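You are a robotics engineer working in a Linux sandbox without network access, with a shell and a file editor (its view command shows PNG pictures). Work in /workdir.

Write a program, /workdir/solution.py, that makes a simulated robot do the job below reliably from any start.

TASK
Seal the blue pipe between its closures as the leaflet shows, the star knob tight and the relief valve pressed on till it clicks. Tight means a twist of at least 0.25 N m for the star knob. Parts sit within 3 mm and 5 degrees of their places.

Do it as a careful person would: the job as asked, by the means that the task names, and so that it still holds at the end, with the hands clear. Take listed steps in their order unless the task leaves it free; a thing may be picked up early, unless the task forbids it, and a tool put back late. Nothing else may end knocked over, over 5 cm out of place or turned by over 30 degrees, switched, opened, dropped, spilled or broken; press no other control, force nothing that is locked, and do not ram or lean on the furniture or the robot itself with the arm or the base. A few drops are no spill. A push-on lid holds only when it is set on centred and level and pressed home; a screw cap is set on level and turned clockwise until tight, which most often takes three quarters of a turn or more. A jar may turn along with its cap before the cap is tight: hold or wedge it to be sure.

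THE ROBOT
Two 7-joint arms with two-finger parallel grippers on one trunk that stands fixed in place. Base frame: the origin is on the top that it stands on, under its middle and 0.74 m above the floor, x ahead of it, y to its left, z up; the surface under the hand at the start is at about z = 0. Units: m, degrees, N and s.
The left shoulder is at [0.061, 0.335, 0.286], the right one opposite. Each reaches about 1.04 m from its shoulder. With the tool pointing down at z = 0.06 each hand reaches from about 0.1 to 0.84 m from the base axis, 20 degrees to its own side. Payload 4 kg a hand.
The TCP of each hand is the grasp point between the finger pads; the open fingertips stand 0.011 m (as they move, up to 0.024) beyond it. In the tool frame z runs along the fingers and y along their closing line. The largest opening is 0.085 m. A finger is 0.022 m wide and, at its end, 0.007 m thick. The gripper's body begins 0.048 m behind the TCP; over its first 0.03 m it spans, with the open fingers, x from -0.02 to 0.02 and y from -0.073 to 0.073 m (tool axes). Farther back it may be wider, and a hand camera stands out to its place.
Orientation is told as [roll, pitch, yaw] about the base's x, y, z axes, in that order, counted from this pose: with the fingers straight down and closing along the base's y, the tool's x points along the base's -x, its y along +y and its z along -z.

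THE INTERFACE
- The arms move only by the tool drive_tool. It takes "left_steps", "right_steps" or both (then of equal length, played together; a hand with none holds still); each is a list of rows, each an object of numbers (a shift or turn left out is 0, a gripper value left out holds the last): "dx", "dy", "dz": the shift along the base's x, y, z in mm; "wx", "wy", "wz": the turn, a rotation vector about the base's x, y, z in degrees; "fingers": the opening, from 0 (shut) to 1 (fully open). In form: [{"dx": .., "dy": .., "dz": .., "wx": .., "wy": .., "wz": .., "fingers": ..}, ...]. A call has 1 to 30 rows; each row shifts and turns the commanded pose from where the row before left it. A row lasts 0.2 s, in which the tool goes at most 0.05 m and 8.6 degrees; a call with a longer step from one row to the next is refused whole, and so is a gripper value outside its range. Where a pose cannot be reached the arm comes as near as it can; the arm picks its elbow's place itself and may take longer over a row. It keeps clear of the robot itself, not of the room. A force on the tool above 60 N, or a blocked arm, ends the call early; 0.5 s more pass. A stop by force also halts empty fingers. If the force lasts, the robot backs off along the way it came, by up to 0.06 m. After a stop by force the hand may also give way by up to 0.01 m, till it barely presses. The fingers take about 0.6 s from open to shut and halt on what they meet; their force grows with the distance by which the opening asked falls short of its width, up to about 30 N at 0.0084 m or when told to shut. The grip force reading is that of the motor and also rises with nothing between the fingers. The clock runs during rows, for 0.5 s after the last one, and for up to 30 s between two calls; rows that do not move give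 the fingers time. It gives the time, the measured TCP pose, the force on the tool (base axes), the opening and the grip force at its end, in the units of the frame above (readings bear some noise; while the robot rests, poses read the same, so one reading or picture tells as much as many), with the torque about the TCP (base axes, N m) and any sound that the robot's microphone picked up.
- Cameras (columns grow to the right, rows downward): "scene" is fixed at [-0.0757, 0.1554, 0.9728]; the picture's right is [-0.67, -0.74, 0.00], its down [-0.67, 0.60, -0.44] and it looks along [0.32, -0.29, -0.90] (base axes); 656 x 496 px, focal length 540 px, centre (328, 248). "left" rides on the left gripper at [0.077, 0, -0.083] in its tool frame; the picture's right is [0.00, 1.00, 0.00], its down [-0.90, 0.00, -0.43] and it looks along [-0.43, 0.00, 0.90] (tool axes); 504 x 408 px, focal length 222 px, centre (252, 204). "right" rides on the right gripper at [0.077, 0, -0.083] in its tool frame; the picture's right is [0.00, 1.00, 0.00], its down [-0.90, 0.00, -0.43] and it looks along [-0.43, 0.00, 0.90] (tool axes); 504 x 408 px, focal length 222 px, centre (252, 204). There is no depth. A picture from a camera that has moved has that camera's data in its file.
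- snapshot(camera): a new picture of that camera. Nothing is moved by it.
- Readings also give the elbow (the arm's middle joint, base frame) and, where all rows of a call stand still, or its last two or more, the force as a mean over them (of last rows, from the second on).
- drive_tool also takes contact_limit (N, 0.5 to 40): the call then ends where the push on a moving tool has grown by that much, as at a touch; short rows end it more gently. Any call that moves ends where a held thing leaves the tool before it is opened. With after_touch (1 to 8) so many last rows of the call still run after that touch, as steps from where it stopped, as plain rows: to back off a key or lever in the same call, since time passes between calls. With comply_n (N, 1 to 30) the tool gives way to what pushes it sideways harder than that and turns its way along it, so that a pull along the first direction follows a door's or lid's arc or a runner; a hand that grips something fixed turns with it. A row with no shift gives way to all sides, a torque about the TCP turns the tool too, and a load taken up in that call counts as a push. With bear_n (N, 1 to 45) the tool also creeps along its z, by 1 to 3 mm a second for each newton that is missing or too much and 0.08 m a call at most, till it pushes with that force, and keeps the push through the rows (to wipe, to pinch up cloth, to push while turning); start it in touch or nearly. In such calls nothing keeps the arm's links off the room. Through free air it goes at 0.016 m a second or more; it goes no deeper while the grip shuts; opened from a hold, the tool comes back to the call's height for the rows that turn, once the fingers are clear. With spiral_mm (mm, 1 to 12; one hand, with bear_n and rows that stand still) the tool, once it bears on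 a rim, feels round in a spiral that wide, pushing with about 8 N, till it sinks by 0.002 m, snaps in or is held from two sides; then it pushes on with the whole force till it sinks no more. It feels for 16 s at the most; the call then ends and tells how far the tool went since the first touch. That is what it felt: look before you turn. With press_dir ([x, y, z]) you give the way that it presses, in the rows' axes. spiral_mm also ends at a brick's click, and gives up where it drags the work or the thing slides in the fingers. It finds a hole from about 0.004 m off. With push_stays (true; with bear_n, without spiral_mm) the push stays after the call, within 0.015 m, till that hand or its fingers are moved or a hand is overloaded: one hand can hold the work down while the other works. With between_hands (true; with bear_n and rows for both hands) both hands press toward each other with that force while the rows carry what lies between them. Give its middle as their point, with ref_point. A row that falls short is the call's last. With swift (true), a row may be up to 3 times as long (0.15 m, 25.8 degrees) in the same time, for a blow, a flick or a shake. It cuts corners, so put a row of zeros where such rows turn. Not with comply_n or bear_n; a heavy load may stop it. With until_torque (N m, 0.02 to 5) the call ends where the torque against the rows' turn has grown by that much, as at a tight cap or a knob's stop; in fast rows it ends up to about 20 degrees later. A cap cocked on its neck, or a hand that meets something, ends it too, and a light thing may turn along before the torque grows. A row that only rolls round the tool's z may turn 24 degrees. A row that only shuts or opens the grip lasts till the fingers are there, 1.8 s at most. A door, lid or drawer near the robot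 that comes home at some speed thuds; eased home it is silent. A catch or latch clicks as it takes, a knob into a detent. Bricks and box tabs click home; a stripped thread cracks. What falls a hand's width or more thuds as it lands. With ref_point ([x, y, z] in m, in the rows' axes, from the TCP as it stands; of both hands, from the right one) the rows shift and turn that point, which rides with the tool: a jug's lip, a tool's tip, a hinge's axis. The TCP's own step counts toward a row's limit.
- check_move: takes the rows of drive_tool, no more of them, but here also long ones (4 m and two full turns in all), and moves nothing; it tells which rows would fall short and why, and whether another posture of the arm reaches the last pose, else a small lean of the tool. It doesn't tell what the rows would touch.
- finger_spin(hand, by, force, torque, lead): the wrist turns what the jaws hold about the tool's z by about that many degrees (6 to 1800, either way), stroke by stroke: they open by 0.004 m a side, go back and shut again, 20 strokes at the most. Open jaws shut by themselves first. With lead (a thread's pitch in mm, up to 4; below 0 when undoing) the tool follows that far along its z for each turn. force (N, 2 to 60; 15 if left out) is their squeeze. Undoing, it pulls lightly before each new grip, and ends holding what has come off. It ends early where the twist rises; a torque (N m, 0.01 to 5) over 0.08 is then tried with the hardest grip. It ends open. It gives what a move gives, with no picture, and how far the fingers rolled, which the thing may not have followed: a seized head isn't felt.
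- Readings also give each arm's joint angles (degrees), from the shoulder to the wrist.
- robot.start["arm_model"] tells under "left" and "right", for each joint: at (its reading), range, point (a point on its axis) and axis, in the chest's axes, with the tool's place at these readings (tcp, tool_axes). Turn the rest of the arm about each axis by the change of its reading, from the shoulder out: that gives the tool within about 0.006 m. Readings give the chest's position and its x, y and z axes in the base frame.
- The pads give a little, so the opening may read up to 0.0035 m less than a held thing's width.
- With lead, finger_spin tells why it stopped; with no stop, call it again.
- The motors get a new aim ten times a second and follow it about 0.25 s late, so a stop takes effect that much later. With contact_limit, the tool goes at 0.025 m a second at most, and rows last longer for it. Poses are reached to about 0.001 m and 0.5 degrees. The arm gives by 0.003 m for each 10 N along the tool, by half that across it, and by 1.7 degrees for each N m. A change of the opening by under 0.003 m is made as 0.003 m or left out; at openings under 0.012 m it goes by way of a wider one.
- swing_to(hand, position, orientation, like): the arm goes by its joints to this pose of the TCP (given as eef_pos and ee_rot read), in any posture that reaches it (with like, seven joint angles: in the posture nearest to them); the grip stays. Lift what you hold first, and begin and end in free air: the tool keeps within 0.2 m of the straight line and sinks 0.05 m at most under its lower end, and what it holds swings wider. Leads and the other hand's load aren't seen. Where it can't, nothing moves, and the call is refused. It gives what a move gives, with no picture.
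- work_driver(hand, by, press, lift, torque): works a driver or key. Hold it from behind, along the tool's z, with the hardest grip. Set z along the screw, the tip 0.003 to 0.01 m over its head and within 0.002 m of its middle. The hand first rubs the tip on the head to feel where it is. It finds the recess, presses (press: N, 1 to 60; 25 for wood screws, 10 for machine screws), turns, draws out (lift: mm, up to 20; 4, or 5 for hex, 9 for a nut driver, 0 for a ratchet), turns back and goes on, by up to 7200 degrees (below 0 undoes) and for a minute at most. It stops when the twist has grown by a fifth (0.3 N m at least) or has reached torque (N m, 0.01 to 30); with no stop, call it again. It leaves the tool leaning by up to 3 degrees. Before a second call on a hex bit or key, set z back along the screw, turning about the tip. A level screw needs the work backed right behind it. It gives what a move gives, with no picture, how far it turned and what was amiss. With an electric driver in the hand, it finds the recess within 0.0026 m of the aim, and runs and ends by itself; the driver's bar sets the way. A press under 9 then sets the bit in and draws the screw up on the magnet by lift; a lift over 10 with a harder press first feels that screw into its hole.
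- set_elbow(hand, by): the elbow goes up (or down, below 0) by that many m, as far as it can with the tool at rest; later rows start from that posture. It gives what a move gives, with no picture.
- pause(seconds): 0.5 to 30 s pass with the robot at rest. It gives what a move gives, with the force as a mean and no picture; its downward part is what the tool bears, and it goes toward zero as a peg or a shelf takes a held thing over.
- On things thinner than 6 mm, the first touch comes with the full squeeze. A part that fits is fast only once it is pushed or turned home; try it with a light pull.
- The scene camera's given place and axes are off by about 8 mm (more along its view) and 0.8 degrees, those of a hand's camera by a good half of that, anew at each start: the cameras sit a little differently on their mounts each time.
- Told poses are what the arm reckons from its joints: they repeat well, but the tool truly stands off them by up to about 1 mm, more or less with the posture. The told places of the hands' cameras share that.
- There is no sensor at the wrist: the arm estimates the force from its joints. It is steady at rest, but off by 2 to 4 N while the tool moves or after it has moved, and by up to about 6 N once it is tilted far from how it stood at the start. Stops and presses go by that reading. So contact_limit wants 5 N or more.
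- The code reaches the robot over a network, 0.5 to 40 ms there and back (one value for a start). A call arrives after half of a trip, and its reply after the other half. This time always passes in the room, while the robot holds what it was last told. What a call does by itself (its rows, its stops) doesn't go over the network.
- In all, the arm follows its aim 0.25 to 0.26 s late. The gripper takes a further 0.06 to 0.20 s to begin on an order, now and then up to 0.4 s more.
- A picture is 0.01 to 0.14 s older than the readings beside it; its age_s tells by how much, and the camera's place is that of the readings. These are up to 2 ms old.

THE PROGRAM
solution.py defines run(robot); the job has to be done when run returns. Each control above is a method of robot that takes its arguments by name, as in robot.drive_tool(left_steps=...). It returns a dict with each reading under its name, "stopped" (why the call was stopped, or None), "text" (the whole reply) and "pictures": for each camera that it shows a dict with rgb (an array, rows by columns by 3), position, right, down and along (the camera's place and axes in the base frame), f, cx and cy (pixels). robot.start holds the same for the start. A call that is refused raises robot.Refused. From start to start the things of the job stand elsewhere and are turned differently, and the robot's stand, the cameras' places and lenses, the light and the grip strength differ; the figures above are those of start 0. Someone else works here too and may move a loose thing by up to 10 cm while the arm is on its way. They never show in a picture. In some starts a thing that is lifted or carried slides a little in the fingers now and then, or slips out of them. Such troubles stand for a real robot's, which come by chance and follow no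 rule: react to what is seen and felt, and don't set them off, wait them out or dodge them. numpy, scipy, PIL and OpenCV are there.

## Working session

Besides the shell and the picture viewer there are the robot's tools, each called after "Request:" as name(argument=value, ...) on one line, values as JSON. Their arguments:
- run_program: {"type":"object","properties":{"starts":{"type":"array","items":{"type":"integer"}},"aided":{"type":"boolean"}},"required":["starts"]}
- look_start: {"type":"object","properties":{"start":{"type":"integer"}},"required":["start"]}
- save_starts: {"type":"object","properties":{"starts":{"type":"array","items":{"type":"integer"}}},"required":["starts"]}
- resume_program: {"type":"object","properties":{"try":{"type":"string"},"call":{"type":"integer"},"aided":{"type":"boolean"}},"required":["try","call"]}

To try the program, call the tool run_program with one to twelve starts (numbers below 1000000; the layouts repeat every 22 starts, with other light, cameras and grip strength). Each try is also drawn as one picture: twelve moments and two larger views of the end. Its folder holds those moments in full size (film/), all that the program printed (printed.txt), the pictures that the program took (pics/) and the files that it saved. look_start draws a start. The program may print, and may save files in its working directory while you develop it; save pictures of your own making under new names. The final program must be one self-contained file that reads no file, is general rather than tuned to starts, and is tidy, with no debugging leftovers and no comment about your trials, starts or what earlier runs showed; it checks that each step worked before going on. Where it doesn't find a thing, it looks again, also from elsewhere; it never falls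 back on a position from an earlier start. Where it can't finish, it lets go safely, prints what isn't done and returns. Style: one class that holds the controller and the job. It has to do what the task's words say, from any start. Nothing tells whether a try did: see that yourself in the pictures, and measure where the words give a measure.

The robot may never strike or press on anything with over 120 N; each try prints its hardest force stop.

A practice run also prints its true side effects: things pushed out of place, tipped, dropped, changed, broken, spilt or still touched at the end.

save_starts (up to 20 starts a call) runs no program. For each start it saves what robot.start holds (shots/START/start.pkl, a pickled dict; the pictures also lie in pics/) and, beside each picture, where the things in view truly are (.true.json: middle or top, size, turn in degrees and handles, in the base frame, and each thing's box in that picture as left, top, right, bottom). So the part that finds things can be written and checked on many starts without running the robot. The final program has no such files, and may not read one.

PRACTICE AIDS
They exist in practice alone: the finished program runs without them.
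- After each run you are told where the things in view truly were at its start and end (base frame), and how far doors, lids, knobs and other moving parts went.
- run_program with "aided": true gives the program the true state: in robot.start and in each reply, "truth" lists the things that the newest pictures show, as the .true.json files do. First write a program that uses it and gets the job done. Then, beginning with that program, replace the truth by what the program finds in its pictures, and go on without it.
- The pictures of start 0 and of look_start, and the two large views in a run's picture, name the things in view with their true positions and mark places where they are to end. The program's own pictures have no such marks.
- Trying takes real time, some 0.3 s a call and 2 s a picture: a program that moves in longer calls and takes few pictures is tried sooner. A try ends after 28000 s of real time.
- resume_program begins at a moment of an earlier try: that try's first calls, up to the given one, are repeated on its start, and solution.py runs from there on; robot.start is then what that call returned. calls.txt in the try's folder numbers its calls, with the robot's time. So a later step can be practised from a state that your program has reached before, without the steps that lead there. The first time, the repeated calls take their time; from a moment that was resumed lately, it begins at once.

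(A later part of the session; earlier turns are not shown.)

Request:
run_program(starts=[1,2,5,6,8,10,11,12,16,18,20,7], aided=true)

```text
start 1: the program ran to its end; ended at 824 s after 333 calls; force stops 0; side effects: pt valve was dropped, not set down; pt top was dropped, not set down; picture: runs/044_start1/film.png
truly, at the start (base frame, m): bottom closure middle [0.179, 0.08, 0.094], turned 104.0 degrees; pipe seal middle [0.166, 0.234, 0.008], turned -52.0 degrees; filler core middle [0.267, 0.328, 0.065], turned -75.0 degrees; test pipe middle [0.185, 0.314, 0.06], turned -52.0 degrees; pipe seal middle [0.204, -0.081, 0.008], turned -112.0 degrees; top closure middle [0.126, -0.164, 0.01], turned -18.0 degrees; star knob middle [0.332, -0.086, 0.012], turned -75.0 degrees; leaflet middle [0.51, 0.09, 0.133], turned -99.0 degrees; reagent bottle middle [0.59, -0.34, 0.078], turned -105.0 degrees; core peg middle [0.267, 0.328, 0.016], turned -75.0 degrees
truly, at the end (base frame, m): bottom closure middle [0.179, 0.079, 0.094], turned 104.0 degrees; pipe seal middle [0.185, 0.058, 0.028], turned -25.0 degrees; test pipe middle [0.185, 0.058, 0.088], turned -38.0 degrees; top closure middle [0.185, 0.059, 0.162], turned 27.0 degrees; star knob middle [0.185, 0.058, 0.183], turned -131.0 degrees; relief valve middle [0.165, 0.136, 0.048], turned 128.0 degrees; core peg middle [0.267, 0.328, 0.016], turned -75.0 degrees; reagent bottle middle [0.59, -0.34, 0.078], turned -105.0 degrees; retain box middle [0.59, -0.52, 0.038], turned -93.0 degrees
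Setback: the seal slipped out of the hand
Setback: the top closure slipped out of the hand
Setback: the star knob is not where it was
Setback: the relief valve slipped out of the hand
Setback: the relief valve slipped out of the hand
The pipe is sealed, the star knob is tight and the relief valve is on.

start 2: the program did not end by itself; ended at 392 s after 214 calls; force stops 0; side effects: pt knob is still touched; picture: runs/044_start2/film.png
truly, at the start (base frame, m): bottom closure middle [0.209, 0.013, 0.094], turned -110.0 degrees; pipe seal middle [0.029, 0.245, 0.008], turned 88.0 degrees; filler core middle [0.053, 0.139, 0.065], turned -82.0 degrees; test pipe middle [0.163, 0.208, 0.06], turned 48.0 degrees; pipe seal middle [0.079, -0.102, 0.008], turned -110.0 degrees; top closure middle [-0.008, -0.205, 0.01], turned -102.0 degrees; star knob middle [0.242, -0.171, 0.012], turned -91.0 degrees; relief valve middle [0.147, -0.269, 0.02], turned -102.0 degrees; leaflet middle [0.416, -0.059, 0.133], turned -97.0 degrees; reagent bottle middle [0.54, -0.39, 0.078], turned -105.0 degrees; retain box middle [0.54, -0.57, 0.038], turned -93.0 degrees
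truly, at the end (base frame, m): bottom closure middle [0.209, 0.013, 0.094], turned -110.0 degrees; pipe seal middle [0.215, 0.034, 0.028], turned -79.0 degrees; test pipe middle [0.215, 0.034, 0.088], turned -27.0 degrees; top closure middle [0.215, 0.033, 0.162], turned 4.0 degrees; star knob middle [0.294, -0.092, 0.256], turned -168.0 degrees; relief valve middle [0.147, -0.269, 0.02], turned -102.0 degrees; leaflet middle [0.416, -0.059, 0.133], turned -97.0 degrees; reagent bottle middle [0.54, -0.39, 0.078], turned -105.0 degrees; core peg middle [0.053, 0.139, 0.016], turned -82.0 degrees; retain box middle [0.54, -0.57, 0.038], turned -93.0 degrees
Setback: the top closure slipped out of the hand
Setback: the star knob slipped out of the hand

start 5: the program ran to its end; ended at 1159 s after 489 calls; force stops 0; side effects: pt valve was dropped, not set down; picture: runs/044_start5/film.png
truly, at the start (base frame, m): bottom closure middle [0.172, 0.024, 0.094], turned -76.0 degrees; pipe seal middle [0.035, 0.15, 0.008], turned -109.0 degrees; filler core middle [0.221, 0.171, 0.065], turned -86.0 degrees; test pipe middle [0.158, 0.341, 0.06], turned -49.0 degrees; pipe seal middle [0.058, -0.095, 0.008], turned -60.0 degrees; top closure middle [0.011, -0.196, 0.01], turned 5.0 degrees; star knob middle [0.3, -0.117, 0.012], turned -115.0 degrees; relief valve middle [0.136, -0.115, 0.011], turned 151.0 degrees; leaflet middle [0.43, 0.18, 0.133], turned -102.0 degrees; reagent bottle middle [0.54, -0.39, 0.078], turned -105.0 degrees; core peg middle [0.221, 0.171, 0.016], turned -86.0 degrees
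truly, at the end (base frame, m): bottom closure middle [0.172, 0.025, 0.094], turned -77.0 degrees; test pipe middle [0.167, 0.046, 0.088], turned -44.0 degrees; pipe seal middle [0.167, 0.046, 0.028], turned -6.0 degrees; top closure middle [0.167, 0.046, 0.162], turned -130.0 degrees; star knob middle [0.167, 0.046, 0.183], turned -174.0 degrees; relief valve middle [0.185, -0.032, 0.048], turned -131.0 degrees; core peg middle [0.221, 0.171, 0.016], turned -86.0 degrees; reagent bottle middle [0.54, -0.39, 0.078], turned -105.0 degrees
Setback: the seal slipped out of the hand
Setback: the seal slipped out of the hand
Setback: the filler core slipped out of the hand
Setback: the pipe slipped out of the hand
Setback: the relief valve slipped out of the hand
Setback: it found no way there; nothing moved
Setback: the relief valve slipped out of the hand
Setback: it found no way there; nothing moved
Setback: something is in the way of the right hand
The pipe is sealed, the star knob is tight and the relief valve is on.

start 6: the program ran to its end; ended at 1239 s after 464 calls; force stops 0; side effects: none; picture: runs/044_start6/film.png
truly, at the start (base frame, m): bottom closure middle [0.193, 0.079, 0.094], turned -68.0 degrees; pipe seal middle [0.04, 0.133, 0.008], turned 25.0 degrees; filler core middle [0.246, 0.294, 0.065], turned -119.0 degrees; test pipe middle [0.233, 0.401, 0.06], turned 28.0 degrees; pipe seal middle [0.145, -0.093, 0.008], turned -112.0 degrees; top closure middle [0.13, -0.168, 0.01], turned -104.0 degrees; star knob middle [0.242, -0.108, 0.012], turned -99.0 degrees; relief valve middle [0.335, -0.104, 0.011], turned 68.0 degrees; leaflet middle [0.471, 0.124, 0.133], turned -89.0 degrees; reagent bottle middle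 [0.59, -0.34, 0.078], turned -105.0 degrees; core peg middle [0.246, 0.294, 0.016], turned -119.0 degrees
truly, at the end (base frame, m): bottom closure middle [0.193, 0.079, 0.094], turned -68.0 degrees; test pipe middle [0.186, 0.099, 0.088], turned 72.0 degrees; top closure middle [0.185, 0.099, 0.162], turned 131.0 degrees; star knob middle [0.185, 0.1, 0.183], turned 79.0 degrees; relief valve middle [0.215, 0.026, 0.048], turned -45.0 degrees; leaflet middle [0.471, 0.124, 0.133], turned -89.0 degrees; core peg middle [0.246, 0.294, 0.016], turned -119.0 degrees; reagent bottle middle [0.59, -0.34, 0.078], turned -105.0 degrees
Setback: the seal slipped out of the hand
Setback: the seal slipped out of the hand
Setback: something is in the way of the right hand
Setback: the top closure slipped out of the hand
Setback: the star knob slipped out of the hand
Setback: the star knob is not where it was
Setback: the star knob is not where it was
Setback: the star knob is not where it was
Setback: the star knob is not where it was
Setback: no hand can take the star knob to its place
The pipe is sealed, the star knob is tight and the relief valve is on.

start 8: the program did not end by itself; ended at 192 s after 101 calls; force stops 0; side effects: none; picture: runs/044_start8/film.png
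truly, at the start (base frame, m): bottom closure middle [0.265, -0.132, 0.094], turned -154.0 degrees; pipe seal middle [0.223, 0.007, 0.008], turned 155.0 degrees; test pipe middle [0.089, 0.216, 0.06], turned -115.0 degrees; pipe seal middle [0.039, -0.196, 0.008], turned -97.0 degrees; top closure middle [0.182, -0.377, 0.01], turned -54.0 degrees; star knob middle [0.263, -0.258, 0.012], turned -111.0 degrees; relief valve middle [0.179, -0.262, 0.02], turned -86.0 degrees; leaflet middle [0.482, -0.092, 0.133], turned -87.0 degrees; reagent bottle middle [0.59, -0.54, 0.078], turned -105.0 degrees; retain box middle [0.59, -0.72, 0.038], turned -93.0 degrees
truly, at the end (base frame, m): bottom closure middle [0.265, -0.132, 0.094], turned -154.0 degrees; pipe seal middle [0.285, -0.123, 0.028], turned -172.0 degrees; filler core middle [0.285, -0.122, 0.077], turned -154.0 degrees; test pipe middle [0.089, 0.216, 0.06], turned -115.0 degrees; pipe seal middle [0.039, -0.196, 0.008], turned -97.0 degrees; top closure middle [0.182, -0.377, 0.01], turned -54.0 degrees; star knob middle [0.263, -0.258, 0.012], turned -111.0 degrees; relief valve middle [0.179, -0.262, 0.02], turned -86.0 degrees; core peg middle [0.139, 0.078, 0.016], turned -103.0 degrees
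Setback: the filler core is not where it was
Setback: the filler core slipped out of the hand

start 10: the program ran to its end; ended at 622 s after 237 calls; force stops 0; side effects: none; picture: runs/044_start10/film.png
truly, at the start (base frame, m): bottom closure middle [0.274, -0.294, 0.094], turned 7.0 degrees; pipe seal middle [0.122, -0.256, 0.008], turned -41.0 degrees; filler core middle [0.281, -0.09, 0.065], turned -51.0 degrees; test pipe middle [0.045, -0.168, 0.06], turned 35.0 degrees; pipe seal middle [0.295, -0.475, 0.008], turned -62.0 degrees; top closure middle [0.399, -0.545, 0.01], turned -73.0 degrees; star knob middle [0.475, -0.302, 0.012], turned -58.0 degrees; relief valve middle [0.382, -0.394, 0.02], turned -33.0 degrees; leaflet middle [0.587, -0.17, 0.133], turned -39.0 degrees; core peg middle [0.281, -0.09, 0.016], turned -51.0 degrees
truly, at the end (base frame, m): bottom closure middle [0.274, -0.294, 0.094], turned 7.0 degrees; pipe seal middle [0.252, -0.297, 0.028], turned -88.0 degrees; filler core middle [0.252, -0.296, 0.077], turned -126.0 degrees; test pipe middle [0.252, -0.296, 0.088], turned 79.0 degrees; pipe seal middle [0.253, -0.297, 0.148], turned -33.0 degrees; top closure middle [0.253, -0.297, 0.162], turned -87.0 degrees; star knob middle [0.252, -0.297, 0.183], turned -94.0 degrees; relief valve middle [0.332, -0.288, 0.048], turned 10.0 degrees; core peg middle [0.281, -0.09, 0.016], turned -51.0 degrees; leaflet middle [0.587, -0.17, 0.133], turned -39.0 degrees
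Setback: the seal is not where it was
The pipe is sealed, the star knob is tight and the relief valve is on.

start 11: the program ran to its end; ended at 658 s after 268 calls; force stops 0; side effects: none; picture: runs/044_start11/film.png
truly, at the start (base frame, m): bottom closure middle [0.19, -0.122, 0.094], turned -115.0 degrees; pipe seal middle [0.047, -0.105, 0.008], turned -98.0 degrees; filler core middle [0.092, 0.066, 0.065], turned -95.0 degrees; test pipe middle [-0.01, 0.1, 0.06], turned -163.0 degrees; pipe seal middle [0.149, -0.288, 0.008], turned -120.0 degrees; star knob middle [0.174, -0.368, 0.012], turned -85.0 degrees; relief valve middle [0.178, -0.455, 0.011], turned 29.0 degrees; leaflet middle [0.401, -0.188, 0.133], turned -95.0 degrees; reagent bottle middle [0.54, -0.59, 0.078], turned -105.0 degrees; retain box middle [0.54, -0.77, 0.038], turned -93.0 degrees
truly, at the end (base frame, m): bottom closure middle [0.19, -0.121, 0.094], turned -115.0 degrees; pipe seal middle [0.199, -0.102, 0.028], turned -5.0 degrees; test pipe middle [0.198, -0.102, 0.088], turned 152.0 degrees; pipe seal middle [0.155, -0.332, 0.008], turned -176.0 degrees; top closure middle [0.06, -0.442, 0.01], turned -120.0 degrees; star knob middle [0.174, -0.369, 0.012], turned -86.0 degrees; relief valve middle [0.178, -0.455, 0.011], turned 29.0 degrees; leaflet middle [0.401, -0.188, 0.133], turned -95.0 degrees
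Setback: the seal slipped out of the hand
Setback: the seal is not to be seen
Setback: the seal is not to be seen
Setback: the seal is not to be seen
Setback: the seal is not to be seen
Setback: the seal is not to be seen
Setback: the seal is not to be seen
Setback: the seal is not to be seen
Not done: upper seal, top closure, star knob, relief valve

start 12: the program ran to its end; ended at 738 s after 284 calls; force stops 0; side effects: none; picture: runs/044_start12/film.png
truly, at the start (base frame, m): bottom closure middle [0.189, 0.069, 0.094], turned 90.0 degrees; pipe seal middle [0.014, 0.101, 0.008], turned -106.0 degrees; filler core middle [0.233, 0.279, 0.065], turned -76.0 degrees; test pipe middle [-0.037, 0.206, 0.06], turned -48.0 degrees; pipe seal middle [0.185, -0.053, 0.008], turned -97.0 degrees; top closure middle [0.042, -0.233, 0.01], turned -78.0 degrees; star knob middle [0.175, -0.165, 0.012], turned 61.0 degrees; relief valve middle [0.318, -0.186, 0.02], turned -118.0 degrees; leaflet middle [0.428, 0.105, 0.133], turned -79.0 degrees; core peg middle [0.233, 0.279, 0.016], turned -76.0 degrees; reagent bottle middle [0.54, -0.39, 0.078], turned -105.0 degrees
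truly, at the end (base frame, m): bottom closure middle [0.189, 0.069, 0.094], turned 90.0 degrees; test pipe middle [0.189, 0.047, 0.088], turned -163.0 degrees; top closure middle [0.189, 0.047, 0.162], turned -82.0 degrees; star knob middle [0.189, 0.047, 0.183], turned 27.0 degrees; relief valve middle [0.188, 0.127, 0.048], turned -134.0 degrees; leaflet middle [0.429, 0.106, 0.133], turned -79.0 degrees; core peg middle [0.232, 0.278, 0.016], turned -76.0 degrees
Setback: the seal is not where it was
Setback: the pipe slipped out of the hand
Setback: the top closure slipped out of the hand
The pipe is sealed, the star knob is tight and the relief valve is on.

start 16: the program ran to its end; ended at 1132 s after 497 calls; force stops 0; side effects: none; picture: runs/044_start16/film.png
truly, at the start (base frame, m): bottom closure middle [0.219, -0.053, 0.094], turned 31.0 degrees; pipe seal middle [0.234, -0.247, 0.008], turned -4.0 degrees; filler core middle [0.019, -0.209, 0.065], turned 123.0 degrees; test pipe middle [0.19, -0.341, 0.06], turned -103.0 degrees; pipe seal middle [0.149, 0.159, 0.008], turned 65.0 degrees; top closure middle [0.308, 0.205, 0.01], turned 60.0 degrees; star knob middle [0.076, 0.149, 0.012], turned 107.0 degrees; relief valve middle [0.205, 0.227, 0.011], turned -4.0 degrees
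truly, at the end (base frame, m): bottom closure middle [0.218, -0.053, 0.094], turned 31.0 degrees; pipe seal middle [0.2, -0.065, 0.028], turned -4.0 degrees; test pipe middle [0.201, -0.065, 0.088], turned -26.0 degrees; top closure middle [0.199, -0.065, 0.162], turned 60.0 degrees; star knob middle [0.2, -0.065, 0.183], turned 44.0 degrees; relief valve middle [0.268, -0.024, 0.048], turned -78.0 degrees
Setback: the pipe slipped out of the hand
Setback: the pipe does not go into its place
Setback: the pipe does not go into its place
Setback: the seal slipped out of the hand
Setback: the relief valve slipped out of the hand
The pipe is sealed, the star knob is tight and the relief valve is on.

start 18: the program ran to its end; ended at 2070 s after 801 calls; force stops 0; side effects: pt pipe on the floor; picture: runs/044_start18/film.png
truly, at the start (base frame, m): bottom closure middle [0.352, -0.375, 0.094], turned -26.0 degrees; pipe seal middle [0.198, -0.431, 0.008], turned 130.0 degrees; filler core middle [0.176, -0.254, 0.065], turned -19.0 degrees; test pipe middle [0.161, -0.108, 0.06], turned -67.0 degrees; pipe seal middle [0.401, -0.543, 0.008], turned -35.0 degrees; top closure middle [0.338, -0.583, 0.01], turned 124.0 degrees; star knob middle [0.487, -0.485, 0.012], turned -166.0 degrees; relief valve middle [0.548, -0.587, 0.02], turned -37.0 degrees; leaflet middle [0.559, -0.1, 0.133], turned -31.0 degrees; core peg middle [0.176, -0.254, 0.016], turned -19.0 degrees
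truly, at the end (base frame, m): bottom closure middle [0.352, -0.376, 0.094], turned -26.0 degrees; pipe seal middle [0.333, -0.366, 0.028], turned -157.0 degrees; filler core middle [0.333, -0.365, 0.077], turned 21.0 degrees; test pipe middle [-0.215, -0.26, -0.72], turned 126.0 degrees; pipe seal middle [0.401, -0.543, 0.008], turned -35.0 degrees; top closure middle [0.338, -0.583, 0.01], turned 124.0 degrees; star knob middle [0.487, -0.485, 0.012], turned -166.0 degrees; relief valve middle [0.548, -0.587, 0.02], turned -37.0 degrees; core peg middle [0.177, -0.253, 0.016], turned -19.0 degrees
Setback: the seal slipped out of the hand
Setback: the right hand cannot put the seal down there
Setback: the right hand cannot put the seal down there
Setback: the filler core slipped out of the hand
Setback: the pipe slipped out of the hand
Setback: the pipe, the base plate or the leaflet is not to be found
Setback: the pipe, the base plate or the leaflet is not to be found
Setback: the pipe, the base plate or the leaflet is not to be found
Setback: the pipe, the base plate or the leaflet is not to be found
Setback: the pipe, the base plate or the leaflet is not to be found
Setback: the pipe, the base plate or the leaflet is not to be found
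Setback: the pipe, the base plate or the leaflet is not to be found
Not done: pipe, upper seal, top closure, star knob, relief valve

start 20: the program did not end by itself; ended at 442 s after 198 calls; force stops 0; side effects: pt top is still touched; picture: runs/044_start20/film.png
truly, at the start (base frame, m): bottom closure middle [0.149, -0.198, 0.094], turned 19.0 degrees; pipe seal middle [0.208, -0.058, 0.008], turned -16.0 degrees; filler core middle [0.284, 0.053, 0.065], turned -91.0 degrees; test pipe middle [0.134, 0.154, 0.06], turned -61.0 degrees; pipe seal middle [0.02, -0.208, 0.008], turned -100.0 degrees; top closure middle [0.08, -0.438, 0.01], turned -120.0 degrees; star knob middle [0.148, -0.328, 0.012], turned -89.0 degrees; relief valve middle [0.247, -0.474, 0.011], turned -46.0 degrees; reagent bottle middle [0.54, -0.59, 0.078], turned -105.0 degrees; leaflet middle [0.456, -0.067, 0.133], turned -98.0 degrees; retain box middle [0.54, -0.77, 0.038], turned -93.0 degrees; core peg middle [0.284, 0.053, 0.016], turned -91.0 degrees
truly, at the end (base frame, m): bottom closure middle [0.149, -0.198, 0.094], turned 19.0 degrees; pipe seal middle [0.128, -0.205, 0.028], turned 19.0 degrees; test pipe middle [0.128, -0.205, 0.088], turned 58.0 degrees; pipe seal middle [0.128, -0.205, 0.148], turned -102.0 degrees; top closure middle [0.08, -0.436, 0.261], turned 107.0 degrees; star knob middle [0.148, -0.328, 0.012], turned -89.0 degrees; relief valve middle [0.247, -0.474, 0.011], turned -46.0 degrees; leaflet middle [0.456, -0.067, 0.133], turned -98.0 degrees; core peg middle [0.284, 0.053, 0.016], turned -91.0 degrees
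Setback: the seal slipped out of the hand
Setback: the filler core slipped out of the hand
Setback: the top closure slipped out of the hand

start 7: the program ran to its end; ended at 681 s after 250 calls; force stops 0; side effects: none; picture: runs/044_start7/film.png
truly, at the start (base frame, m): bottom closure middle [0.157, -0.199, 0.094], turned -91.0 degrees; pipe seal middle [0.042, -0.111, 0.008], turned -60.0 degrees; filler core middle [0.191, 0.059, 0.065], turned -129.0 degrees; test pipe middle [0.174, -0.045, 0.06], turned 45.0 degrees; pipe seal middle [0.008, -0.227, 0.008], turned -100.0 degrees; top closure middle [0.059, -0.438, 0.01], turned -87.0 degrees; star knob middle [0.269, -0.273, 0.012], turned -147.0 degrees; relief valve middle [0.198, -0.394, 0.011], turned -70.0 degrees; reagent bottle middle [0.54, -0.59, 0.078], turned -105.0 degrees; leaflet middle [0.464, -0.266, 0.133], turned -102.0 degrees; retain box middle [0.54, -0.77, 0.038], turned -93.0 degrees
truly, at the end (base frame, m): bottom closure middle [0.157, -0.199, 0.094], turned -91.0 degrees; pipe seal middle [0.157, -0.177, 0.028], turned 104.0 degrees; test pipe middle [0.157, -0.176, 0.088], turned 30.0 degrees; top closure middle [0.158, -0.177, 0.162], turned 18.0 degrees; star knob middle [0.158, -0.177, 0.183], turned 170.0 degrees; relief valve middle [0.157, -0.257, 0.048], turned -15.0 degrees; reagent bottle middle [0.54, -0.59, 0.078], turned -105.0 degrees; leaflet middle [0.464, -0.266, 0.133], turned -102.0 degrees; core peg middle [0.191, 0.059, 0.016], turned -129.0 degrees
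Setback: something is in the way of the left hand
Setback: the seal slipped out of the hand
The pipe is sealed, the star knob is tight and the relief valve is on.
```

```bash
cd /workdir; for s in 2 8 20; do echo == $s; tail -25 runs/044_start$s/printed.txt; done
```

```text
== 2
Setback: the top closure slipped out of the hand
Setback: the star knob slipped out of the hand
== 8
Setback: the filler core is not where it was
Setback: the filler core slipped out of the hand
== 20
Setback: the seal slipped out of the hand
Setback: the filler core slipped out of the hand
Setback: the top closure slipped out of the hand
```

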